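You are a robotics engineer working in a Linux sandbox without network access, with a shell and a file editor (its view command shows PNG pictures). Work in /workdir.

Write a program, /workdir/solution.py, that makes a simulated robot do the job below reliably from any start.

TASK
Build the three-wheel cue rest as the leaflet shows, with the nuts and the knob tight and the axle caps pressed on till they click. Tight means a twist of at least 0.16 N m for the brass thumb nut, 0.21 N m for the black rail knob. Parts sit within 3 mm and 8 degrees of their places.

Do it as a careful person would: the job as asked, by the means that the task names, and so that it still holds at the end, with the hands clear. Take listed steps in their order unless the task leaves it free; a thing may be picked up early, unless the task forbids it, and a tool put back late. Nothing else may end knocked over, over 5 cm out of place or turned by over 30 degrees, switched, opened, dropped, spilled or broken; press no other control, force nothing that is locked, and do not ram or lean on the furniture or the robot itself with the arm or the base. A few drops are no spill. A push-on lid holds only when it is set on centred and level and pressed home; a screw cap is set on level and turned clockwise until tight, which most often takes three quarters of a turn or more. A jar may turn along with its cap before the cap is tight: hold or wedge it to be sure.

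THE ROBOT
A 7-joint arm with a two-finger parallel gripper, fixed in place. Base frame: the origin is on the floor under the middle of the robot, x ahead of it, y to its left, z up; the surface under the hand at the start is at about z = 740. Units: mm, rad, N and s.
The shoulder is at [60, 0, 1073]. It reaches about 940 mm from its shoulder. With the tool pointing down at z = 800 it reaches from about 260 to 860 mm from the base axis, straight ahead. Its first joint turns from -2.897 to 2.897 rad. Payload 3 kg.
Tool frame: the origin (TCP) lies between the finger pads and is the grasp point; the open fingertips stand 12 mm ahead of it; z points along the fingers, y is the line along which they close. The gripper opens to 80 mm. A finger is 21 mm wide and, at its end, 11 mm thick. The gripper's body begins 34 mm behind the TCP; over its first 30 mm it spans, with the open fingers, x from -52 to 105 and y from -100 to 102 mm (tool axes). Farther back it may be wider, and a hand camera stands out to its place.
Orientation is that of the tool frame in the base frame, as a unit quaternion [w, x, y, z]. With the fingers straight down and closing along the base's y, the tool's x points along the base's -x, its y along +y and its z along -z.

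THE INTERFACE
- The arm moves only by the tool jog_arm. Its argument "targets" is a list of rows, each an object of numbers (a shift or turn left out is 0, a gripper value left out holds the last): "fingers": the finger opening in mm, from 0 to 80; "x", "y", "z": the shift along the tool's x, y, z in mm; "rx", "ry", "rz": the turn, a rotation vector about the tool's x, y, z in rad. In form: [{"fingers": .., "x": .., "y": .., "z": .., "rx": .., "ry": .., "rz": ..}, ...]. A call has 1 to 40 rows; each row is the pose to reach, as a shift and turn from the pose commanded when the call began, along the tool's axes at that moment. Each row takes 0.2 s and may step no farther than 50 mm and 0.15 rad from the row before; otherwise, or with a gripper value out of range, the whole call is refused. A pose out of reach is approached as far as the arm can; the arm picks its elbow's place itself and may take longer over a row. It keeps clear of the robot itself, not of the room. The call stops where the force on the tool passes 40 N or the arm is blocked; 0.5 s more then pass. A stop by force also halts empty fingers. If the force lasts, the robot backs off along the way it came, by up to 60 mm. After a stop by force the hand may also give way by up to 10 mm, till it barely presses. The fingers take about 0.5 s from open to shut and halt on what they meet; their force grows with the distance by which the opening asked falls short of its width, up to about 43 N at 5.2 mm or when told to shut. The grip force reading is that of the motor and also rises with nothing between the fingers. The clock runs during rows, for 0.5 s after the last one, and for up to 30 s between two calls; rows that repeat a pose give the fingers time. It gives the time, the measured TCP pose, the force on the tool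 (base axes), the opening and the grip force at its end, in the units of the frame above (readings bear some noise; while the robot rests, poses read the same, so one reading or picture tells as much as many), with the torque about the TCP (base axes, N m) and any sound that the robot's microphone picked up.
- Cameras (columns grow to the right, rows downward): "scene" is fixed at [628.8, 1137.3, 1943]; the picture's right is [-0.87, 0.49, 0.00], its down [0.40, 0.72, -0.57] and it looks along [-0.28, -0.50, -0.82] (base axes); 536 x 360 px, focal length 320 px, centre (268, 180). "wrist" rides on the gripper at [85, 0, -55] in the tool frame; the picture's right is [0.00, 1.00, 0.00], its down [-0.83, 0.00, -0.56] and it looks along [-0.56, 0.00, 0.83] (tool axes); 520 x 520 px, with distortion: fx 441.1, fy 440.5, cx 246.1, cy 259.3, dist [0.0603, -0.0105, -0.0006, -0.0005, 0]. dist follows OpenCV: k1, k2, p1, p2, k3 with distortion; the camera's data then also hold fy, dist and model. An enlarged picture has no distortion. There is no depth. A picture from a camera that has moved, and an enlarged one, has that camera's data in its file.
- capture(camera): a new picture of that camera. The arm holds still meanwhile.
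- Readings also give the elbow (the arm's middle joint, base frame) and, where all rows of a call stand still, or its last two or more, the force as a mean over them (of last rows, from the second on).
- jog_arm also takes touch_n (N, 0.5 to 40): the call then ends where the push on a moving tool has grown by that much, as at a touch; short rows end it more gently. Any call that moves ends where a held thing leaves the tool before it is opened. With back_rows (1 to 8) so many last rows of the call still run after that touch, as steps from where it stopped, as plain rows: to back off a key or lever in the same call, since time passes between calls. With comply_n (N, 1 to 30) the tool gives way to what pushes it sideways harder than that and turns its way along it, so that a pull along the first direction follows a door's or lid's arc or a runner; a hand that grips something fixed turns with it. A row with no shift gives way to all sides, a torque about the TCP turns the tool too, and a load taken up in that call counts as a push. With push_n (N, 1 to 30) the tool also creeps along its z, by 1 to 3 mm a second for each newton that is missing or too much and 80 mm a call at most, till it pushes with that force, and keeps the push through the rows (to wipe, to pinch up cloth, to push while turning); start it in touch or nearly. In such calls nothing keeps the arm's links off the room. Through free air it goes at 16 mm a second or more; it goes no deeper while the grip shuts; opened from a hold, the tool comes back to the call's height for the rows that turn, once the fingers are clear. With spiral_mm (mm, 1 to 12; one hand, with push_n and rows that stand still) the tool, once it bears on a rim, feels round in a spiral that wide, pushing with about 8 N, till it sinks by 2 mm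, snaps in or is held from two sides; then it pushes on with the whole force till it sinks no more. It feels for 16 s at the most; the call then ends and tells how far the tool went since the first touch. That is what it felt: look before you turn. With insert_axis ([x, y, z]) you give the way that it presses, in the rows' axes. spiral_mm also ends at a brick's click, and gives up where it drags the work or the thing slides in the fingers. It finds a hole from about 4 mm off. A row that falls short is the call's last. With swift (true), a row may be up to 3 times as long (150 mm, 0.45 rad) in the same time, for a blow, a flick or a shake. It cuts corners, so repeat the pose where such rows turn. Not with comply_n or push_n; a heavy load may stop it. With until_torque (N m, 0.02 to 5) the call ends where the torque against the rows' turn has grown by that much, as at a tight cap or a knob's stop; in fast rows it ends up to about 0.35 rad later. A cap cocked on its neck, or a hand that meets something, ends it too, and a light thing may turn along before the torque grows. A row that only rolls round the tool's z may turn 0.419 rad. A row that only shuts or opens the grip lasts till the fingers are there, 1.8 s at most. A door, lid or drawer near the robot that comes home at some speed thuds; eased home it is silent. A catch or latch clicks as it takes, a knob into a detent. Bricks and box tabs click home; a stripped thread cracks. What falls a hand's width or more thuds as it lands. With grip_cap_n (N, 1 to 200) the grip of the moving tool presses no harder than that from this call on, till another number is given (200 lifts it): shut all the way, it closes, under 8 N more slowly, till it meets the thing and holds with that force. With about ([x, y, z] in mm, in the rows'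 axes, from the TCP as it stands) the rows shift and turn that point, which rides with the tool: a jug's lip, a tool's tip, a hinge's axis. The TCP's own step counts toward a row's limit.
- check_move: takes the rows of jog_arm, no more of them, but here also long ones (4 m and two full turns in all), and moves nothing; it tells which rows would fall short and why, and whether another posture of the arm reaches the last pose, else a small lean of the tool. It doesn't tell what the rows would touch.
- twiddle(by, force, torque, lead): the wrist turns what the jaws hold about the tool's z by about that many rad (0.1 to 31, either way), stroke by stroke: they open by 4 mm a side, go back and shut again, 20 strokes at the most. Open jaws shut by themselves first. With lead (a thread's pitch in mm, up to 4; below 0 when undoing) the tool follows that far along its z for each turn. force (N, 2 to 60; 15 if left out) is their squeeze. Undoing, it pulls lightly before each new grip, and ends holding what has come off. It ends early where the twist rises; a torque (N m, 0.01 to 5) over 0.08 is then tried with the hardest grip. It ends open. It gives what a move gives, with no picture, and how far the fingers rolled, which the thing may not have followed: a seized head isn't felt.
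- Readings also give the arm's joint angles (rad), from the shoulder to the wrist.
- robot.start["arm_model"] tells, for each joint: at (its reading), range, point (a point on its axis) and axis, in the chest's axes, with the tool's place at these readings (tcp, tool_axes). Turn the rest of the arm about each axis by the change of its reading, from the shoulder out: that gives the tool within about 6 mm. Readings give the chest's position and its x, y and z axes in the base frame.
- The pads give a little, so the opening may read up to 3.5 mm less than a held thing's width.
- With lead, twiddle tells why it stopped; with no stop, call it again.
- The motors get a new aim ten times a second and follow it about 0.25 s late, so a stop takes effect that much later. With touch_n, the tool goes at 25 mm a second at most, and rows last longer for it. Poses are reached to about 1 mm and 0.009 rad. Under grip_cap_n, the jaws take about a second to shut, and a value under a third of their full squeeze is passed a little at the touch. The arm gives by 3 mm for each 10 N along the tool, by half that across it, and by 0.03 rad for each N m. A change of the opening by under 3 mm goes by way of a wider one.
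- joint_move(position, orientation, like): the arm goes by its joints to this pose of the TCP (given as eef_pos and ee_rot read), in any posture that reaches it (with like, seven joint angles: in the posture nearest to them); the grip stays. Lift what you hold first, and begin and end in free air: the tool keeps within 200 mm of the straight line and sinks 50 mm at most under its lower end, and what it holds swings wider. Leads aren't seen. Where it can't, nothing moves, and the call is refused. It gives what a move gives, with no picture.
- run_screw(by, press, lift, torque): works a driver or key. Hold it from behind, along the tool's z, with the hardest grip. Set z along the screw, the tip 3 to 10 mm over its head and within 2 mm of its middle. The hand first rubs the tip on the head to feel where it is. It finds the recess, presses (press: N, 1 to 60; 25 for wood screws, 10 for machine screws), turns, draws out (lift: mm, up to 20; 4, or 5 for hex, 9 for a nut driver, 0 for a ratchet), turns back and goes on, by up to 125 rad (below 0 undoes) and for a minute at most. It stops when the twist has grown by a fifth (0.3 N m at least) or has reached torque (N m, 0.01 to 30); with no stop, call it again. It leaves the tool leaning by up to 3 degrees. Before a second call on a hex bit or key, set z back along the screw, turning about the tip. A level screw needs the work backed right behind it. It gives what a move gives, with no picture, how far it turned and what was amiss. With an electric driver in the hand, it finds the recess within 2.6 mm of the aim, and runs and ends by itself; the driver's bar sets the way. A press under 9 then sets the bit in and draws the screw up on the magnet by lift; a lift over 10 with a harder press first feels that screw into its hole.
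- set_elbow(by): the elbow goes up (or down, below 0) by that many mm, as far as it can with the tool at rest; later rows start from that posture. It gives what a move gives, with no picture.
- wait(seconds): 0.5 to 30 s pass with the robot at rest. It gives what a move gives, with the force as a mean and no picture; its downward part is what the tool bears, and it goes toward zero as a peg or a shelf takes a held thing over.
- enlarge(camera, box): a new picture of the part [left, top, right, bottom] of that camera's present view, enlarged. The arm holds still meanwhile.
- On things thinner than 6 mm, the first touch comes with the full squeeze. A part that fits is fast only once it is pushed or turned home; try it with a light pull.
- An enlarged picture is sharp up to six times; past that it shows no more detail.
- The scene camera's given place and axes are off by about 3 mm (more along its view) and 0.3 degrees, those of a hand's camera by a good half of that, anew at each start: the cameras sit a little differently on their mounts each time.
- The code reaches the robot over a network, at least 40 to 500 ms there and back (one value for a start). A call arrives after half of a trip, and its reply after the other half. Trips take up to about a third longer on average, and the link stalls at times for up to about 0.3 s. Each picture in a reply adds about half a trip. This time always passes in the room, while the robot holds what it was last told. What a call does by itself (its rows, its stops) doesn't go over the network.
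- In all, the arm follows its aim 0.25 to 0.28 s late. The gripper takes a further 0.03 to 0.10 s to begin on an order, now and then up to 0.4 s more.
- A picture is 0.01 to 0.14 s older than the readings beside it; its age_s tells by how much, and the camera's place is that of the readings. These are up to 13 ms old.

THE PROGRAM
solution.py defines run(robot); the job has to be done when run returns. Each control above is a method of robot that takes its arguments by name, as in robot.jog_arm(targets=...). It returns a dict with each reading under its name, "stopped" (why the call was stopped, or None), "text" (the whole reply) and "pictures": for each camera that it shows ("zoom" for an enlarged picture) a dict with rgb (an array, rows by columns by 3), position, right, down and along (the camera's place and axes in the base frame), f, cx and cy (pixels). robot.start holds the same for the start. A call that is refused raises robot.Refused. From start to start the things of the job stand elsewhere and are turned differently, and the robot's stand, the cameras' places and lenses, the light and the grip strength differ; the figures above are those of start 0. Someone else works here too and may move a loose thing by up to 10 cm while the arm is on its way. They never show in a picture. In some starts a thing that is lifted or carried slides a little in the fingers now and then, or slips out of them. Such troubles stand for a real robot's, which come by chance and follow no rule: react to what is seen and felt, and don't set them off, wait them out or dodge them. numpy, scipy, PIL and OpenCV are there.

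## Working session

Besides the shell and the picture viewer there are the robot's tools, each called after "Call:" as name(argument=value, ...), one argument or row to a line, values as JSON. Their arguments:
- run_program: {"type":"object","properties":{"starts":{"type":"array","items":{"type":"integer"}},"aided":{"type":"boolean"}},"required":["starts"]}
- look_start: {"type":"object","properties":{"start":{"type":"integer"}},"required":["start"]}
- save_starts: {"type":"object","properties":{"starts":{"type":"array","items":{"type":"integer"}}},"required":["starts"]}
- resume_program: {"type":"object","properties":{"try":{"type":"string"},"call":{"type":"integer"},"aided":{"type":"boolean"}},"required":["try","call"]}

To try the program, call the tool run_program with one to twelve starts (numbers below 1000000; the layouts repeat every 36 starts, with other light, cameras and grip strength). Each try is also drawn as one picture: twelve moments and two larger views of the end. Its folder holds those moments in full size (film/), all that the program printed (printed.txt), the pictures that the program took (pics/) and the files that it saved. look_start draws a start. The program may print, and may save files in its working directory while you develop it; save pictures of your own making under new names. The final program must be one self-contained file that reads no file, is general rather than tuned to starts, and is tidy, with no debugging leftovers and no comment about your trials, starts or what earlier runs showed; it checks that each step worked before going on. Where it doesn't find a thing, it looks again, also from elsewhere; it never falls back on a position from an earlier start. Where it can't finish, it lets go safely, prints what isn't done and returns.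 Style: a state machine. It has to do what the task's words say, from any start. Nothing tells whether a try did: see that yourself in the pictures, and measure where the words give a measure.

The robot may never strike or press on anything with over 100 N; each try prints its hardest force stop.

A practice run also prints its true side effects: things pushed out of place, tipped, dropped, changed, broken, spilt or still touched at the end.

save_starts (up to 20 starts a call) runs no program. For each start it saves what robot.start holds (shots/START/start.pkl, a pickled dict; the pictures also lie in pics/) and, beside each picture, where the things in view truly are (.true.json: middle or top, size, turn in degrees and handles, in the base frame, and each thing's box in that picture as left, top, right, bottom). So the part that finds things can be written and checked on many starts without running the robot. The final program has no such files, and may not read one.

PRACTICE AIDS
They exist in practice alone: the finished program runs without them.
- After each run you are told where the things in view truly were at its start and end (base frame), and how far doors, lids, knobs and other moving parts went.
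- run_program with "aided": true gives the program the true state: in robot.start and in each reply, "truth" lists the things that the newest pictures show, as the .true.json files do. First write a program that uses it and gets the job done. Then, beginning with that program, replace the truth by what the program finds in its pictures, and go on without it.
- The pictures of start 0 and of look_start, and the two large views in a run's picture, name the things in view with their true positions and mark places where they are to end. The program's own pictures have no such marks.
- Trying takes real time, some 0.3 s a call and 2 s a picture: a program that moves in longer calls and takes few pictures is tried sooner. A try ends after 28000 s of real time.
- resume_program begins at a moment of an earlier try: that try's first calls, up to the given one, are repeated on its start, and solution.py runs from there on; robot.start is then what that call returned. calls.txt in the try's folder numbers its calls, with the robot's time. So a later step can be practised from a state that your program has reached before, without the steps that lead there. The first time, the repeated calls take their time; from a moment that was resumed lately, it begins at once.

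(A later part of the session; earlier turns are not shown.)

```bash
cd /workdir; cat src/30_view.py src/35_search.py src/50_arm.py src/55_eyes.py
```

```text
# ---------------------------------------------------------------- pictures and edge fitting

class Mount:
    """The hand camera's place on the tool: as the robot gives it, and the error in that."""

    def __init__(self, given):
        self.given, self.error, self.scale = given, np.eye(4), 1.0

    @property
    def true(self):
        return self.given @ self.error


def camera_pose(picture):
    axes = np.array([picture["right"], picture["down"], picture["along"]], float).T
    return pose(Rotation.from_matrix(axes).as_matrix(), picture["position"])


class View:
    """A picture without distortion, with its camera and its edges."""

    def __init__(self, picture, mount, opening):
        self.rgb, self.mount, self.opening = np.asarray(picture["rgb"]), mount, opening
        self.given = camera_pose(picture)
        self.focal, self.centre = picture["f"], np.array([picture["cx"], picture["cy"]], float)
        self.size = np.array(self.rgb.shape[1::-1])
        smooth = cv2.GaussianBlur(np.log(self.rgb.astype(np.float32) + 20), (0, 0), 1.1)
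        gx, gy = (cv2.Sobel(smooth, cv2.CV_32F, *d, scale=1 / 8) for d in ((1, 0), (0, 1)))
        self.tensor = np.dstack([(a * b).mean(2) for a, b in ((gx, gx), (gx, gy), (gy, gy))])
        self.faint = 0.008 + 2 * float(np.sqrt(np.median(self.tensor[..., 0] + self.tensor[..., 2])))

    @property
    def camera(self):
        return self.given @ self.mount.error

    @property
    def tool(self):
        return self.given @ inverse(self.mount.given)

    @property
    def f(self):
        return self.focal * self.mount.scale

    def project(self, points):
        q = apply(inverse(self.camera), points)
        return q[..., :2] / np.maximum(q[..., 2:], 1.0) * self.f + self.centre

    def rays(self, pixels):
        q = (np.asarray(pixels, float) - self.centre) / self.f
        return unit(np.concatenate([q, np.ones_like(q[..., :1])], -1)) @ self.camera[:3, :3].T

    def on_plane(self, pixels, z):
        eye, d = self.camera[:3, 3], self.rays(pixels)
        return eye + d * ((z - eye[2]) / np.minimum(d[..., 2:], -1e-3))

    def homography(self, origin):
        """Takes (column, line) of the level grid of 1 mm that starts at origin to pixels."""
        K = np.array([[self.f, 0, self.centre[0]], [0, self.f, self.centre[1]], [0, 0, 1]])
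        return K @ (inverse(self.camera) @ origin)[:3, [1, 0, 3]]

    def from_grid(self, image, origin):
        return cv2.warpPerspective(image, self.homography(origin), tuple(self.size))

    def to_grid(self, image, origin, size):
        return cv2.warpPerspective(image, self.homography(origin), (int(size[1]), int(size[0])),
                                   flags=cv2.INTER_LINEAR | cv2.WARP_INVERSE_MAP)

    def shows(self, pixels, border=2):
        return ((pixels > border) & (pixels < self.size - 1 - border)).all(-1)

    def clarity(self, J, nx, ny, strict=3.0):
        """How clear (0 to 1) an edge with this normal is where the gradients' products are J."""
        across = J[..., 0] * nx * nx + 2 * J[..., 1] * nx * ny + J[..., 2] * ny * ny
        e = np.sqrt(np.maximum(across - strict * (J[..., 0] + J[..., 2] - across), 0))
        return e / (e + self.faint)

    def strength(self, pixels, normals):
        J = cv2.remap(self.tensor, pixels.astype(np.float32), None, cv2.INTER_LINEAR)
        return self.clarity(J, normals[:, :1], normals[:, 1:])


class Outline:
    """The visible edge points of a shape at a pose, as one view shows them."""

    def __init__(self, view, shape, T, hidden=None):
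        self.view = view
        in_camera = inverse(view.camera) @ T
        rows = shape.edges(inverse(in_camera)[:3, 3])
        q = apply(in_camera, rows[:, :3])
        along = rows[:, 3:6] @ in_camera[:3, :3].T
        flat = q[:, :2] / q[:, 2:]
        run = along[:, :2] - flat * along[:, 2:]
        pixels = flat * view.f + view.centre
        keep = view.shows(pixels) & (np.linalg.norm(run, axis=1) > 0.25)
        if hidden:
            keep &= ~hidden(view, apply(T, rows[:, :3]))
        self.local, self.slack, self.q, self.pixels = rows[keep, :3], rows[keep, 6], q[keep], pixels[keep]
        self.length = np.minimum(np.linalg.norm(run[keep], axis=1), 1)
        self.normals = unit(run[keep, ::-1] * [-1, 1])
        self.outward = (self.normals * flat[keep]).sum(1)
        self.planes = np.c_[self.normals, -self.outward]
        self.pixel = self.q[:, 2] / view.f
        planes = self.planes @ in_camera[:3, :3]
        self.jacobian = np.c_[planes, np.cross(self.local, planes)]

    def match(self, reach):
        """For each point: how far off (mm) the likeliest edge lies, its trust and the spread."""
        spread = np.sqrt(reach ** 2 + self.slack ** 2 + (0.6 * self.pixel) ** 2)
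        if not len(spread):
            return spread, spread, spread
        half = int(2.5 * (spread / self.pixel).max()) + 2
        steps = np.arange(-half, half + 1.0)
        e = self.view.strength(self.pixels[:, None] + self.normals[:, None] * steps[:, None], self.normals)
        before, here, after = e[:, :-2], e[:, 1:-1], e[:, 2:]
        off = (steps[1:-1] + 0.5 * (after - before) / np.maximum(2 * here - before - after, 1e-6))
        off *= self.pixel[:, None]
        trust = ((here > before) & (here >= after)) * here ** 2 * np.exp(-0.5 * (off / spread[:, None]) ** 2)
        best = np.arange(len(e)), trust.argmax(1)
        return np.where(trust[best] > 0, off[best], 0.0), trust[best], spread


def normal_equations(jacobian, off, trust, spread):
    weight = trust / spread ** 2
    return jacobian.T @ (jacobian * weight[:, None]), jacobian.T @ (weight * off)


def fit(shape, T, views, reaches, hidden=None, prior=None):
    """Draws the shape's pose onto the edges in the views. A prior is a function of the pose
    that gives further equations (jacobian, misses), each scaled to a spread of one."""
    for reach in reaches:
        A, b = np.diag([1, 1, 1, 100, 100, 100]) / (2 * reach + 0.5) ** 2, np.zeros(6)
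        for view in views:
            outline = Outline(view, shape, T, hidden)
            dA, db = normal_equations(outline.jacobian, *outline.match(reach))
            A, b = A + dA / 4, b + db / 4
        if prior:
            jacobian, misses = prior(T)
            A, b = A + jacobian.T @ jacobian, b + jacobian.T @ misses
        T = nudged(T, np.linalg.solve(A, b))
    return T


def agreement(shape, T, views, hidden=None, reach=0.15):
    """The share of the shape's edges that each view bears out."""
    shares = []
    for view in views:
        outline = Outline(view, shape, T, hidden)
        shares.append((outline.match(reach)[1] * outline.length).sum() / (outline.length.sum() + 8))
    return np.array(shares)


def calibrate(mount, shape, T, views, reaches, prior):
    """Fits the shape's pose together with the error of the camera's mount and lens."""
    stiffness = 1 / np.array([2, 2, 3.5, 0.004, 0.004, 0.004, 0.002]) ** 2
    for reach in reaches:
        jacobian, misses = prior(T)
        A = block_diag(jacobian.T @ jacobian, np.diag(stiffness))
        b = np.r_[jacobian.T @ misses,
                  -stiffness * np.r_[mount.error[:3, 3], turn_vector(mount.error[:3, :3]), mount.scale - 1]]
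        for view in views:
            o = Outline(view, shape, T)
            jacobian = np.c_[o.jacobian, -o.planes, -np.cross(o.q, o.planes), o.outward * o.q[:, 2]]
            dA, db = normal_equations(jacobian, *o.match(reach))
            A, b = A + dA / 4, b + db / 4
        step = np.linalg.solve(A, b)
        T, mount.error = nudged(T, step[:6]), nudged(mount.error, step[6:12])
        mount.scale += step[12]
    return T


def anchor(T0, axes, spreads):
    """A prior that holds a pose near T0: the spreads are for shifts along and turns about the axes."""
    def equations(T):
        jacobian = np.kron(np.eye(2), axes.T @ T[:3, :3])
        misses = np.r_[axes.T @ (T0[:3, 3] - T[:3, 3]), axes.T @ turn_vector(T0[:3, :3] @ T[:3, :3].T)]
        return jacobian / np.array(spreads)[:, None], misses / spreads
    return equations


def level(T0):
    """A prior for a thing that lies flat at a known height."""
    return anchor(T0, np.eye(3), [FREE, FREE, 0.02, 0.0005, 0.0005, FREE])


def narrowing(reach, last=0.12):
    """Reaches for a fit that starts this far off."""
    return np.geomspace(reach, last, 3 + int(2.2 * np.log(reach / last)))


class EdgeField:
    """A view's edges by direction, in cells of about `grain` mm, for scoring an outline at many places."""
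    WAYS = 8

    def __init__(self, view, places, grain):
        self.view, self.middle = view, places.mean(0)
        self.cell = max(1.0, grain * view.f / apply(inverse(view.camera), self.middle)[2])
        shifts = np.round((view.project(places) - view.project(self.middle)) / self.cell).astype(int)
        reach = np.abs(shifts).max()
        self.shifts, layers = shifts + reach, []
        for angle in np.arange(self.WAYS) * np.pi / self.WAYS:
            layer = view.clarity(view.tensor, np.cos(angle), np.sin(angle), 1.5).astype(np.float32) ** 2
            layer = cv2.dilate(layer, np.ones((int(self.cell / 2) * 2 + 1,) * 2, np.uint8))
            layer = cv2.resize(layer, None, fx=1 / self.cell, fy=1 / self.cell, interpolation=cv2.INTER_AREA)
            layers.append(np.pad(layer - 0.3, reach + 1))
        self.windows = sliding_window_view(np.array(layers), (2 * reach + 1,) * 2, axis=(1, 2))

    def scores(self, shape, R, hidden):
        outline = Outline(self.view, shape, pose(R, self.middle), hidden)
        way = np.round(np.arctan2(*outline.normals.T[::-1]) / np.pi * self.WAYS).astype(int) % self.WAYS
        column, line = ((outline.pixels + 0.5) / self.cell + 1).astype(int).T
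        total = np.tensordot(outline.length.astype(np.float32), self.windows[way, line, column], 1)
        return total[self.shifts[:, 1], self.shifts[:, 0]]


def merit(shape, T, views, hidden=None):
    """How much edge the views bear out, less a charge for the edges that they don't."""
    outlines = [Outline(view, shape, T, hidden) for view in views]
    return sum(((o.match(0.15)[1] - 0.22) * o.length).sum() for o in outlines)


def search(shape, views, turns, places, hidden, prior=None, grain=0.7, floor=-FREE):
    """The pose that suits the views best, sought from these orientations and places, above the floor."""
    fields = [EdgeField(view, places, grain) for view in views]
    seeds = []
    for R in turns:
        scores = sum(field.scores(shape, R, hidden) for field in fields)
        scores[places[:, 2] + (shape.surface @ R[2]).min() < floor] = -FREE
        seeds.append((scores.max(), pose(R, places[scores.argmax()])))
    seeds.sort(key=lambda seed: -seed[0])
    fits = [fit(shape, T, views, narrowing(1.3 * grain, 0.2), hidden, prior) for _, T in seeds[:10]]
    return fit(shape, max(fits, key=lambda T: merit(shape, T, views, hidden)), views, narrowing(0.3), hidden, prior)


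def orientations(kind, yaw):
    """Every way that a part may lie; a long one points along yaw, one way or the other."""
    if kind.long:
        rolls = (0, 0.35, -0.35, 0.7, -0.7, 1.57) + (() if kind.two_sided else (-1.57, 1.95, -1.95, 3.14))
        return [Rotation.from_euler("ZYX", [yaw + end + off, pitch, roll]).as_matrix()
                for end in ((0,) if kind.two_sided else (0, np.pi))
                for off in (0, 0.12, -0.12) for pitch in (0, 0.2, -0.2) for roll in rolls]
    return [turn(heading(a) * tilt) for tilt in np.linspace(0, np.pi, 13)[:7 if kind.two_sided else 13]
            for a in np.linspace(0, 2 * np.pi, max(1, round(22 * np.sin(tilt))), endpoint=False)]


def rested(kind, T, views, hidden):
    """The pose lying flat on its support, if the views allow that, else the pose as it is."""
    flat = pose(turn_between(T[:3, 2], UP * np.sign(T[2, 2])) @ T[:3, :3], T[:3, 3])
    gaps = np.array([TABLE, BOARD, POSTS, PLATE]) - kind.bottom(flat)
    gap = gaps[np.abs(gaps).argmin()]
    if abs(T[2, 2]) < np.cos(0.25) or abs(gap) > 2.5:
        return T
    flat = shifted(flat, UP * gap)
    flat = fit(kind.shape, flat, views, narrowing(0.8), hidden, level(flat))
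    return flat if merit(kind.shape, flat, views, hidden) > 0.9 * merit(kind.shape, T, views, hidden) else T


def locate(kind, views, near, hidden):
    """The pose of a loose part that was spotted at `near`."""
    span = np.arange(-11, 12.0)
    places = grid(span + near[0, 3], span + near[1, 3], np.arange(TABLE + 1, PLATE + 16))
    T = search(kind.shape, views, orientations(kind, bearing(near[:3, 0])), places, hidden,
               grain=1.0 if kind.long else 0.7, floor=TABLE - 2.5)
    return kind.upright(rested(kind, T, views, hidden))


def in_hand(kind, view, held, hidden):
    """A part's pose in the tool's frame: near `held`, unless the view shows that it has slid."""
    T, axes = view.tool @ held, view.tool[:3, :3]
    stayed = fit(kind.shape, T, [view], narrowing(0.6), hidden, anchor(T, axes, [0.4, 0.2, 0.4, 0.01, 0.05, 0.01]))
    places = T[:3, 3] + grid(np.arange(-9, 9, 0.6), [0], np.arange(-6, 10, 0.6)) @ axes.T
    turns = [turn(axes[:, 1] * pitch) @ turn(axes[:, 0] * roll) @ T[:3, :3] for pitch in np.linspace(-0.6, 0.6, 13)
             for roll in (np.linspace(-0.36, 0.36, 7) if kind.long else [0])]
    sliding = anchor(T, axes, [FREE, 0.3, FREE, FREE if kind.long else 0.02, FREE, 0.02])
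    slid = search(kind.shape, [view], turns, places, hidden, sliding)
    merits = [merit(kind.shape, T, [view], hidden) for T in (stayed, slid)]
    return inverse(view.tool) @ (slid if merits[1] > 1.15 * max(merits[0], 0) + 1 else stayed)


def on_peg(kind, views, seat, hidden):
    """The pose of a part on the peg of this seat, at whatever height it hangs."""
    play = 2.5 if kind is ARM else 0.6
    places = apply(seat, grid(np.linspace(-play, play, 5), (-0.6, 0, 0.6), np.arange(-1, kind.rise + 1.5, 0.5)))
    return search(kind.shape, views, [seat[:3, :3]], places, hidden,
                  anchor(seat, seat[:3, :3], [play, 0.6, FREE, 0.04, 0.04, 0.05]))


# ---------------------------------------------------------------- the arm

SHOULDER = np.array([60.0, 0.0, 1073.0])
FINGERS_DOWN = np.diag([-1.0, 1.0, -1.0])
EASY_YAW = 0.78                 # the middle of the wrist's range, from the arm's own bearing
ROW_KEYS = ("x", "y", "z", "rx", "ry", "rz")


def tool_axes(yaw, pitch=0.0):
    """Fingers down, the camera looking along yaw; a pitch above 0 steepens its view."""
    return turn(UP * yaw) @ FINGERS_DOWN @ turn(Y * pitch)


def posture(T):
    """The tool's yaw from the arm's bearing, and its lean as a rotation vector."""
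    lean = turn_between(-UP, T[:3, 2])
    yaw = bearing(-(lean.T @ T[:3, 0])) - bearing(T[:3, 3] - SHOULDER)
    return wrap(yaw, EASY_YAW - np.pi), turn_vector(lean)


def wrist_turn(T):
    return abs(posture(T)[0] - EASY_YAW)


def within_reach(T):
    """Whether the wrist, which sits behind the tool and beside its axis, can take its place."""
    wrist = T[:3, 3] - 207 * T[:3, 2] - SHOULDER
    along = wrist @ T[:3, 2]
    across = np.linalg.norm(wrist - along * T[:3, 2])
    return np.hypot(along, across - 88) < 704 and np.hypot(*wrist[:2]) > 230 and wrist_turn(T) < 3.0


def between(A, B, step):
    """Poses from A to B, turning the way round that the wrist allows."""
    (yaw_a, lean_a), (yaw_b, lean_b) = posture(A), posture(B)
    yaw_a += bearing(A[:3, 3] - SHOULDER)
    yaw_b += bearing(B[:3, 3] - SHOULDER)
    count = int(max(distance(A, B) / step, (abs(yaw_b - yaw_a) + np.linalg.norm(lean_b - lean_a)) / 0.14)) + 1
    return [pose(turn(lean_a + (lean_b - lean_a) * s) @ tool_axes(yaw_a + (yaw_b - yaw_a) * s),
                 A[:3, 3] + (B[:3, 3] - A[:3, 3]) * s) for s in np.arange(1, count + 1) / count]


def through(start, goals, step):
    poses = [start]
    for goal in goals:
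        if np.abs(poses[-1] - goal).max() > 1e-6:
            poses += between(poses[-1], goal, step)
    return poses[1:] or [start]


def rows_from(origin, poses):
    """The poses as rows, whose turns grow on past half a turn."""
    rows, last = [], np.zeros(3)
    for T in poses:
        shift, near = np.split(difference(origin, T), 2)
        last = min(near, near - 2 * np.pi * unit(near), key=lambda vector: np.linalg.norm(vector - last))
        rows.append(dict(zip(ROW_KEYS, map(float, [*shift, *last]))))
    return rows


class Arm:
    """Moves the tool to poses in the base frame and keeps the latest readings."""

    def __init__(self, robot):
        self.robot, self.offset, self.sounds = robot, np.zeros(3), []
        self.note(robot.start)
        self.aim = self.pose

    def note(self, reply):
        w, x, y, z = reply["ee_rot"]
        self.pose = pose(Rotation.from_quat([x, y, z, w]).as_matrix(), reply["eef_pos"] + self.offset)
        self.opening, self.joints, self.twist = reply["grip_width"], reply["joint angles"], reply["moment"][2]
        self.stop = reply["stopped"] or ("out of reach" if "out of reach" in reply["text"] else "")
        self.sounds += [word for line in reply["text"].splitlines() if line.startswith("heard")
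                        for word in re.findall("snap|click|pop", line)]

    def send(self, rows, **options):
        """One call with rows of its own; false if it stopped early."""
        self.note(self.robot.jog_arm(targets=rows, **options))
        self.aim = self.pose
        return not self.stop

    def follow(self, poses, **options):
        """Goes through the poses; false if the arm stopped before the last."""
        while poses:
            rows = rows_from(self.aim, poses[:40])
            far = [np.linalg.norm([r["rx"], r["ry"], r["rz"]]) > 2.8 for r in rows]
            count = far.index(True) if any(far) else len(rows)
            goal, poses = poses[count - 1], poses[count:]
            if not self.send(rows[:count], **options):
                return False
            self.aim = goal
        if distance(self.aim, self.pose) > 5:
            self.wait(1.0)
        miss = difference(self.aim, self.pose)
        self.aim = nudged(self.aim, miss * (1.0 if np.linalg.norm(miss[:3]) > 2 else 0.3))
        return True

    def move(self, *goals, step=45.0, rest=1, **options):
        poses = through(self.aim, goals, step)
        return self.follow(poses + poses[-1:] * rest, **options)

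    def settle(self, goal, within):
        """Takes up what the tool still lacks of a goal that it has all but reached."""
        for _ in range(3):
            miss = difference(self.pose, goal)
            if np.linalg.norm(miss[:3]) < within and np.linalg.norm(miss[3:]) < 0.015:
                break
            if not self.move(nudged(self.aim, miss), rest=2, touch_n=6):
                return False
        return True

    def can_move(self, *goals):
        poses = through(self.aim, goals, 150.0)
        poses = poses[::-1][::len(poses) // 20 + 1][::-1]
        return "would fall short" not in self.robot.check_move(targets=rows_from(self.aim, poses))

    def untwist(self):
        """Brings the elbow back over the line from the shoulder to the tool, if it has strayed far from there."""
        way = bearing(self.pose[:3, 3] - SHOULDER)
        if max(abs(self.joints[0] - way), abs(self.joints[2])) > 1.5:
            home = pose(tool_axes(way + EASY_YAW), SHOULDER + 470 * heading(way) - 130 * UP)
            self.move(shifted(self.aim, UP * max(0.0, (home - self.aim)[2, 3])), home, rest=2)
            self.note(self.robot.set_elbow(by=200))
            turned = np.roll(Rotation.from_matrix(home[:3, :3]).as_quat(), 1)
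            with suppress(self.robot.Refused):
                self.note(self.robot.joint_move(position=home[:3, 3].tolist(), orientation=turned.tolist(),
                                                like=[way, 0, 0, 2.3, 0, 0.85, -0.78]))
            self.aim = self.pose

    def roll(self, angle, step=0.41, lead=0.0, **options):
        """Turns about the tool's own axis, advancing by `lead` a turn; false if it stopped early."""
        count = int(abs(angle) / step) + 1
        angles = np.linspace(0, angle, count + 1)[1:]
        return self.send([{"rz": float(a), "z": float(a * lead / (2 * np.pi))} for a in angles], **options)

    def wait(self, seconds=0.5):
        self.note(self.robot.wait(seconds=seconds))

    def fingers(self, *openings):
        self.note(self.robot.jog_arm(targets=[{"fingers": float(np.clip(mm, 0, 80))} for mm in openings]))

    def grip(self, width):
        """Shuts on a thing of this width, meeting it gently."""
        self.fingers(width - 1, 0)


# ---------------------------------------------------------------- the hand camera

FINGER_TIP, FINGER_HALF, FINGER_THICK = 12.0, 10.5, 14.5


def behind_fingers(view, points):
    """Which of the points the fingers hide in the view."""
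    eye = view.mount.true[:3, 3]
    way = apply(inverse(view.tool), points) - eye
    way[np.abs(way) < 1e-9] = 1e-9
    result = np.zeros(len(way), bool)
    for side in (-1, 1):
        a = (np.array([-FINGER_HALF - 0.5, side * (view.opening / 2 + 0.7), -60]) - eye) / way
        b = (np.array([FINGER_HALF + 0.5, side * (view.opening / 2 + 26), FINGER_TIP + 0.5]) - eye) / way
        result |= np.minimum(a, b).max(1) < np.minimum(np.maximum(a, b).min(1), 1)
    return result


def behind(things):
    """A test for the points that the fingers or these things, each a shape and its pose, hide in a view."""
    def hidden(view, points):
        result = behind_fingers(view, points)
        for shape, T in things:
            q = apply(inverse(T), points)
            way = unit(apply(inverse(T), view.camera[:3, 3]) - q)
            nearest = -(q * way).sum(1)
            near = ~result & (np.linalg.norm(q + way * nearest[:, None], axis=1) < shape.radius)
            steps = np.maximum(nearest[near] + np.arange(-shape.radius, shape.radius, 1.5)[:, None], 0.6)
            result[near] = shape.inside(q[near] + way[near] * steps[..., None], 0.1).any(0)
        return result
    return hidden


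class Eyes:
    """Aims the hand camera and takes its pictures."""

    def __init__(self, robot, arm):
        self.robot, self.arm = robot, arm
        picture = robot.start["pictures"]["wrist"]
        self.mount = Mount(inverse(arm.pose) @ camera_pose(picture))
        self.f, self.centre = picture["f"], np.array([picture["cx"], picture["cy"]])
        self.size = np.array(np.shape(picture["rgb"])[1::-1])
        self.pairs = []

    def station(self, target, away, yaw, pitch=0.0):
        """The tool pose that shows the target in the picture's middle, a little above the fingers."""
        R, camera = tool_axes(yaw, pitch), self.mount.true
        return pose(R, target - R @ (camera[:3, 3] + turn(Y * 0.07) @ camera[:3, 2] * away))

    def whole(self):
        return self.enlarge([0, 0, *self.size])

    def quarters(self):
        return [self.enlarge([*(corner * self.size), *((corner + 0.56) * self.size)])
                for corner in grid((0, 0.44), (0, 0.44))]

    def close_up(self, target, radius):
        q = apply(inverse(self.arm.pose @ self.mount.true), target)
        half = np.clip(radius * self.f * np.linalg.norm(q) / q[2] ** 2, 35, self.size.min() / 2)
        middle = np.clip(self.centre + self.f * q[:2] / q[2], half, self.size - half)
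        return self.enlarge([*(middle - half), *(middle + half)])

    def enlarge(self, box):
        reply = self.robot.enlarge(camera="wrist", box=[int(round(v)) for v in box])
        view = View(reply["pictures"]["zoom"], self.mount, self.arm.opening)
        self.pairs.append((shifted(self.arm.pose, -self.arm.offset), view.given))
        return view

    def refine_mount(self):
        """Averages the camera's given place over the pictures so far. What the tool's readings
        are off from the camera's in the room is added to them from now on."""
        A = np.vstack([np.c_[tool[:3, :3], np.eye(3)] for tool, _ in self.pairs] + [np.eye(3, 6, 3)])
        b = np.concatenate([camera[:3, 3] - tool[:3, 3] for tool, camera in self.pairs] + [np.zeros(3)])
        place, self.arm.offset = np.split(np.linalg.lstsq(A, b, rcond=None)[0], 2)
        turns = Rotation.from_matrix([tool[:3, :3].T @ camera[:3, :3] for tool, camera in self.pairs])
        self.mount.given = pose(turns.mean().as_matrix(), place)
```

```bash
cd /workdir; cat src/60_finding.py src/65_bench.py
```

```text
# ---------------------------------------------------------------- finding things by their colour

TABLE_TINT = np.array([-0.2, -0.31, -0.37])    # log colours, from those of the board
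LABEL_TINT = np.array([0.18, 0.26, 0.36])
SPOT_HEIGHT = 752.0


def log_colours(view):
    return cv2.GaussianBlur(np.log(view.rgb.astype(np.float32) + 8), (0, 0), 0.8)


def in_the_open(view, covers=()):
    """The pixels that look down past the fingers and past these convex sets of points."""
    pixels = grid(np.arange(0, view.size[1], 4), np.arange(0, view.size[0], 4))[:, ::-1] + 1.5
    clear = ~behind_fingers(view, view.on_plane(pixels, TABLE)) & (view.rays(pixels)[:, 2] < -0.62)
    clear = cv2.resize(clear.reshape(-(-view.size[1] // 4), -1).astype(np.uint8), tuple(view.size))
    for points in covers:
        points = points[apply(inverse(view.camera), points)[:, 2] > 20]
        if len(points):
            cv2.fillConvexPoly(clear, cv2.convexHull(view.project(points).astype(np.int32)), 0)
    return cv2.erode(clear, np.ones((7, 7), np.uint8)).astype(np.float32)


def offsets(size):
    return np.mgrid[-size:size + 1, -size:size + 1]


def ring(inner, outer, size):
    radius = np.hypot(*offsets(size))
    return (radius >= inner) & (radius <= outer)


def oblong(length, width, yaw, size):
    along, across = np.tensordot(turn(UP * -yaw)[:2, :2], offsets(size), 1)
    return (np.abs(along) <= length / 2) & (np.abs(across) <= width / 2)


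def mean_over(image, mask):
    return cv2.filter2D(image, -1, mask.astype(np.float32) / mask.sum(), borderType=cv2.BORDER_CONSTANT)


def peak(image):
    return np.unravel_index(image.argmax(), image.shape)


def grey_ring(view):
    """The middle of what looks like the frame's plate, a grey ring on wood, or None."""
    origin = pose(None, view.on_plane(view.centre, PLATE) - [450, 450, 0])
    colours, known = (view.to_grid(image, origin, (900, 900)) for image in (log_colours(view), in_the_open(view)))
    warmth = np.clip(colours[..., 0] - colours[..., 2], -0.1, 0.6)
    warmth = (warmth - warmth[known > 0.99].mean()) * (known > 0.99)
    hole, plate, rim = (mean_over(warmth, ring(*radii, 120)) for radii in ((0, 20), (32, 94), (106, 118)))
    response = np.minimum(hole, rim) - plate
    return apply(origin, [*peak(response), 0]) if response.max() > 0.12 else None


def frame_near(view, middle):
    """The frame's pose from a view that shows all of it, or None."""
    plate, T = Shape(FRAME.bodies[0]), pose(None, middle)
    roughly_level = anchor(T, np.eye(3), [FREE, FREE, 3, 0.005, 0.005, FREE])
    T = fit(plate, T, [view], narrowing(8, 0.5), prior=roughly_level)
    turned = [T @ pose(turn(UP * yaw)) for yaw in np.arange(0, 2 * np.pi, 0.04)]
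    T = max(turned, key=lambda T: agreement(FRAME, T, [view], reach=1.2)[0])
    T = fit(FRAME, T, [view], narrowing(2, 0.3), prior=roughly_level)
    if agreement(plate, T, [view], reach=0.5)[0] > 0.3:
        return pose(turn(UP * bearing(T[:3, 0])), [*T[:2, 3], PLATE])
    return None


def on_board_grid(low, high):
    """The cells of the bench's grid between two corners, given on the board."""
    low, high = (np.round(corner - Relief.CORNER[:2]).astype(int) for corner in (low, high))
    return np.s_[low[0]:high[0], low[1]:high[1]]


def tints(view, board, covers):
    """How blue, orange, brass, grey and black each pixel is, and which pixels show the table."""
    origin = board @ pose(None, Relief.CORNER)
    ground = np.zeros((*Relief.SIZE, 3), np.float32)
    ground[on_board_grid([TABLE_FRONT + 2, -600], [330, 600]) + (0,)] = 1
    ground[on_board_grid(-BOARD_SIZE / 2, BOARD_SIZE / 2) + (1,)] = 1
    ground[on_board_grid(*LABEL) + (2,)] = 1
    known = view.from_grid(ground[..., 0], shifted(origin, UP * (TABLE - BOARD))) * in_the_open(view, covers)
    _, on_board, on_label = np.moveaxis(view.from_grid(ground, origin), 2, 0)
    colours = log_colours(view) - on_label[..., None] * LABEL_TINT
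    if (known * on_board).mean() > 0.06:
        colours -= np.median(colours[known * on_board > 0.5], axis=0)
    elif known.any():
        colours -= np.median((colours - (1 - on_board[..., None]) * TABLE_TINT)[known > 0], axis=0)
    red, yellow, light = colours[..., 0] - colours[..., 1], colours[..., 1] - colours[..., 2], colours.mean(2)
    blue, orange = ramp(-red - yellow, 0.7, 0.95), ramp(red, 0.2, 0.33) * ramp(light, -1.3, -0.9)
    brass = ramp(yellow - 2.3 * red, 0.045, 0.11) * ramp(yellow, -0.1, -0.04)
    cool = 0.04 * ramp(-light, 0.5, 0.9) - yellow
    grey = ramp(1.5 * cool - red, 0.1, 0.24) * ramp(cool, 0.04, 0.11) * (1 - blue)
    return np.dstack([blue, orange, brass, grey, grey * ramp(-light, 0.3, 0.6)]).astype(np.float32), known


# What each kind looks like from above: its tint, its length and width, the least response, and if it's black.
Look = namedtuple("Look", "tint length width least dark", defaults=[None])
BLUE, ORANGE, BRASS, GREY, BLACK = range(5)
LOOKS = {ARM: Look(BLUE, 80, 20, 0.35), WHEEL: Look(ORANGE, 26, 26, 0.18), BAR: Look(GREY, 100, 22, 0.52),
         KNOB: Look(GREY, 34, 34, 0.52, True), NUT: Look(BRASS, 26, 26, 0.22), SPACER: Look(GREY, 15, 15, 0.35, False),
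         WASHER: Look(GREY, 20, 20, 0.35, False), CAP: Look(BLACK, 15, 15, 0.35, True)}


def shade(view, shape, T):
    """How much lighter (in log units) a part is than what lies around it."""
    light = log_colours(view).mean(2)
    part, around = (light[tuple(np.clip(view.project(points), 0, view.size - 1).astype(int).T[::-1])]
                    for points in (apply(T, 0.85 * shape.surface), round_edge(shape.radius + 8, T[:3, 3], 1.0)[:, :3]))
    return np.median(part) - np.percentile(around, 70)


def likeness(kind, T, views, hidden):
    """How well the views bear out a part of this kind at T, by its edges and its shade."""
    shares = agreement(kind.shape, T, views, hidden)
    dark = np.mean([shade(view, kind.shape, T) for view in views]) < -0.35
    return (shares.mean() + shares.min()) / 2 - 0.3 * (LOOKS[kind].dark == (not dark))


class Chart:
    """The tints of a stretch of the table, seen from above on a grid of 1 mm."""

    def __init__(self, views, board, covers, low, high):
        self.origin = board @ pose(None, [*low, SPOT_HEIGHT - BOARD])
        size = np.subtract(high, low).astype(int)
        total, weight = np.zeros((*size, 5), np.float32), np.zeros(size, np.float32)
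        for view in views:
            layers, known = tints(view, board, covers)
            total += view.to_grid(layers * known[..., None], self.origin, size)
            weight += view.to_grid(known, self.origin, size)
        self.known = weight > 0.5
        self.layers = total * (self.known / np.maximum(weight, 0.5))[..., None]

    def patch(self, kind, yaw, more):
        look = LOOKS[kind]
        size = look.length // 2 + 14
        if kind.long:
            return oblong(look.length + 2 * more, look.width + 2 * more, yaw, size)
        return ring(0, look.width / 2 + more, size)

    def response(self, layer, kind, yaw):
        inner, surround = self.patch(kind, yaw, -1), self.patch(kind, yaw, 10) & ~self.patch(kind, yaw, 5)
        kernel = (inner / inner.sum() - surround / surround.sum()).astype(np.float32)
        return cv2.filter2D(layer, -1, kernel, borderType=cv2.BORDER_CONSTANT)

    def around(self, cell, mask):
        """The cells that the mask covers when it is centred on this one."""
        i, j = np.nonzero(mask) + (np.array(cell) - len(mask) // 2)[:, None]
        within = (i >= 0) & (j >= 0) & (i < self.known.shape[0]) & (j < self.known.shape[1])
        return i[within], j[within]

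    def small_kind(self, cell):
        """Tells the small grey parts apart by their shade and size."""
        grey, black = self.layers[self.around(cell, ring(0, 13, 13))].sum(0)[[GREY, BLACK]]
        return CAP if black > 0.5 * grey else WASHER if grey > 245 else SPACER

    def spots(self):
        """What seems to lie here, as (kind, pose, response, whether all of it is in view)."""
        found, layers = [], self.layers.copy()
        for kind in (ARM, WHEEL, BAR, KNOB, NUT, SPACER):
            look, yaws = LOOKS[kind], np.arange(0, np.pi, np.pi / 18) if kind.long else [0.0]
            while layers[..., look.tint].sum() > 0.1 * look.length * look.width:
                response, yaw = max(((self.response(layers[..., look.tint], kind, yaw), yaw) for yaw in yaws),
                                    key=lambda r: r[0].max())
                if response.max() < look.least:
                    break
                cell = peak(response)
                found.append((self.small_kind(cell) if kind is SPACER else kind,
                              self.origin @ pose(turn(UP * yaw), [*cell, 0]), float(response.max()),
                              self.shows(cell, self.patch(kind, yaw, 2))))
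                layers[self.around(cell, self.patch(kind, yaw, 11 if kind is ARM else 6))] = 0
        return found

    def shows(self, cell, mask):
        return self.known[self.around(cell, mask)].sum() > 0.93 * mask.sum()

    def is_bare(self, place):
        """Whether the chart shows the table all round this place, with nothing on it."""
        cell, near = np.round(apply(inverse(self.origin), place)[:2]).astype(int), ring(0, 11, 11)
        return self.shows(cell, near) and self.layers[self.around(cell, near)][:, :BLACK].sum() < 35

    def leaflet(self):
        """The pose of the leaflet, from the grey strip along its foot, or None."""
        layer = np.where(self.known, self.layers[..., GREY] - 0.5, 0).astype(np.float32)
        best = []
        for yaw in np.arange(-0.2, 0.2, 0.01):
            along, across = np.tensordot(turn(UP * -yaw)[:2, :2], offsets(240)[:, 170:-170], 1)
            inner = (np.abs(along - 7) < 7) & (np.abs(across) < LEAFLET_WIDTH / 2)
            surround = (np.abs(along) < 14) & (np.abs(across) < LEAFLET_WIDTH / 2 + 25) & ~inner
            response = cv2.filter2D(layer, -1, (inner - surround * 1.0).astype(np.float32) / inner.sum(),
                                    borderType=cv2.BORDER_CONSTANT)
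            best.append((response.max(), yaw, peak(response)))
        response, yaw, cell = max(best)
        return self.origin @ pose(turn(UP * yaw), [*cell, TABLE - SPOT_HEIGHT]) if response > 0.5 else None


# ---------------------------------------------------------------- the bench and the room on it

@cache
def finger_points(inner, opening):
    """The space that the fingers sweep as they go from the opening to the inner width."""
    levels = []
    for z, more in ((FINGER_TIP, 0), (8, 0), (3, 0), (-3, 0), (-9, 1), (-18, 7), (-27, 12), (-34, 12)):
        outer = opening / 2 + FINGER_THICK + more
        ys = np.linspace(inner / 2, outer, 2 + int((outer - inner / 2) / 3))
        levels.append(grid(np.linspace(-FINGER_HALF, FINGER_HALF, 8), np.r_[-ys, ys], [z]))
    return np.vstack(levels)


def hand_points():
    """The palm, the box on its back, the camera on its stalk and the flange."""
    across = np.linspace(-103, 103, 27)
    camera = [(x, y, z) for x, z in ((50, -78), (64, -70), (76, -61), (88, -56), (99, -50), (105, -61), (112, -73))
              for y in np.linspace(-14, 14, 5)]
    return np.vstack([grid(np.linspace(-20, 20, 6), across, [-34]), grid((-26, 26), across[::2], (-60, -110)),
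                      grid(np.linspace(-54, -28, 5), np.linspace(-17, 17, 5), (-46, -87)), camera,
                      *[round_edge(50, UP * z, 20)[:, :3] for z in (-110, -170, -230, -290)]])


HAND = hand_points()
WRIST = np.vstack([round_edge(r, (88, 0, z), 25)[:, :3] for r, z in ((65, -145), (85, -207))])


def body_at(T):
    """The points of the hand and of the wrist, which sits on the robot's side of it."""
    sideways = unit(np.cross(T[:3, 2], (SHOULDER - T[:3, 3]) * [1, 1, 0]))
    wrist = pose(np.c_[np.cross(sideways, T[:3, 2]), sideways, T[:3, 2]], T[:3, 3])
    return np.vstack([apply(T, HAND), apply(wrist, WRIST)])


class Relief:
    """The heights of what stands on the table, on a grid of 1 mm along the board's axes."""
    CORNER, SIZE = np.array([-330.0, -700.0, 0.0]), np.array([900, 1400])

    def __init__(self, board, height):
        self.board, self.height, self.grown = board, height, {}
        self.to_grid = inverse(board @ pose(None, self.CORNER))

    def cells(self, points):
        ij = np.clip(apply(self.to_grid, points)[..., :2].round().astype(int), 0, self.SIZE - 1)
        return ij[..., 0], ij[..., 1]

    def plus(self, *things):
        height, points = self.height.copy(), np.vstack(things)
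        np.maximum.at(height, self.cells(points), points[:, 2].astype(np.float32))
        return Relief(self.board, cv2.morphologyEx(height, cv2.MORPH_CLOSE, np.ones((3, 3), np.uint8)))

    def widened(self, margin):
        if margin not in self.grown:
            self.grown[margin] = cv2.dilate(self.height, ring(0, margin + 0.5, margin).astype(np.uint8))
        return self.grown[margin]

    def room(self, points, margin):
        """How far the lowest of the points is above what lies within the margin."""
        return float((points[:, 2] - self.widened(margin)[self.cells(points)]).min())


class Part:
    """A loose part: where it lies and what it has looked like. It has views once it is measured."""

    def __init__(self, kind, T, weight=1.0):
        self.pose, self.votes = T, Counter({kind: weight})
        self.views, self.tried, self.failures, self.known = [], [], 0, False

    @property
    def kind(self):
        return self.votes.most_common(1)[0][0]

    def points(self):
        """Its surface or, before it is measured, a lid over all the room that it may take."""
        if self.views:
            return apply(self.pose, self.kind.shape.surface)
        look = LOOKS[self.kind]
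        length, width = look.length / 2 + 3, look.width / 2 + 3
        lid = grid(np.arange(-length, length, 1.5), np.arange(-width, width, 1.5), [0])
        if not self.kind.long:
            lid = lid[np.linalg.norm(lid, axis=1) < width]
        return apply(self.pose, lid) + UP * (36 if self.kind is ARM else look.width - 2)

    def takes_up(self, place, margin=None):
        margin = margin or (20 if self.kind is ARM else 6)
        return np.linalg.norm((self.points() - place)[:, :2], axis=1).min() < margin

    def confirm(self, kind, T, weight):
        """Counts one more sighting."""
        if distance(self.pose, T) < 25 and not self.views:
            if kind is self.kind:
                share = weight / (weight + min(self.votes[kind], 1.5))
                self.pose = shifted(T, (self.pose[:3, 3] - T[:3, 3]) * (1 - share))
            self.votes[kind] += weight
            if kind.long and kind is self.kind:
                self.pose[:3, :3] = T[:3, :3]


class Bench:
    """What is known of the board, the frame, the leaflet and the parts."""
    TRAVEL = 808.0      # nothing but the leaflet stands higher
    LOW, HIGH = np.array([-200, -580]), np.array([310, 580])

    def __init__(self, frame, steps):
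        self.frame, self.steps, self.loose, self.charted = frame, steps, [], False
        self.lay_out(frame @ inverse(FRAME_ON_BOARD), None)

    def lay_out(self, board, leaflet):
        """Sets up what stays in place; without a leaflet, all the room that it may take is kept free."""
        self.board, half = board, LEAFLET_WIDTH / 2 + (8 if leaflet is not None else 110)
        if leaflet is None:
            leaflet = board @ pose(None, (165, 0, TABLE - BOARD))
        slope = grid(np.arange(-3, 220, 0.7), np.arange(-half, half, 0.7), [0])
        slope[:, 2] = np.minimum((slope[:, 0] + 3) * LEAFLET_HEIGHT / LEAFLET_DEPTH, LEAFLET_HEIGHT + 5)
        slope = apply(leaflet, slope)
        self.leaflet = np.vstack([slope[::53], slope[::53] * [1, 1, 0] + UP * TABLE])
        height = np.full(Relief.SIZE, TABLE, np.float32)
        height[on_board_grid(-BOARD_SIZE / 2, BOARD_SIZE / 2 + 1)] = BOARD
        self.ground = Relief(board, height).plus(slope, apply(board, FITTINGS.surface))
        self.skyline = Relief(board, np.maximum(self.ground.height, self.TRAVEL))

    def seat(self, step):
        return self.frame @ (step.base.fitted @ step.seat if step.base else step.seat)

    def fitted(self, but=None):
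        """The parts on the frame, each as its shape and pose."""
        return [(s.kind.shape, self.frame @ s.fitted) for s in self.steps if s.fitted is not None and s is not but]

    def relief(self, but=None):
        return self.ground.plus(*[apply(T, shape.surface) for shape, T in [(FRAME, self.frame)] + self.fitted()],
                                *[part.points() for part in self.loose if part is not but])

    def covers(self):
        """Convex sets of points around all that hides the table."""
        return ([self.leaflet] + [apply(self.frame, body.surface()[::3]) for body in FRAME.bodies[:6]]
                + [apply(T, shape.surface[::3]) for shape, T in self.fitted()])

    def notice(self, views, around=None):
        """Brings the loose parts up to date with the views: all over the table, or around one place."""
        low, high, weight = self.LOW, self.HIGH, 1.0
        if around is not None:
            middle = apply(inverse(self.board), around)[:2].round()
            low, high, weight = middle - 140, middle + 140, 2.0
        chart = Chart(views, self.board, self.covers(), low, high)
        self.loose = [part for part in self.loose if not chart.is_bare(part.pose[:3, 3])]
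        known = list(self.loose)
        for kind, T, response, whole in chart.spots():
            owners = [part for part in known if part.takes_up(T[:3, 3])]
            if owners and whole:
                min(owners, key=lambda part: distance(part.pose, T)).confirm(kind, T, weight * response)
            elif not owners and (whole or around is None):
                self.loose.append(Part(kind, T, weight * response))

    def measured(self, part, kind, T, views):
        """Takes a part's kind and pose as certain, and drops the spots that were only bits of it."""
        part.votes, part.pose, part.views, part.known = Counter({kind: 20.0}), T, views, True
        self.loose = [other for other in self.loose
                      if other is part or other.views or not part.takes_up(other.pose[:3, 3], 3)]
```

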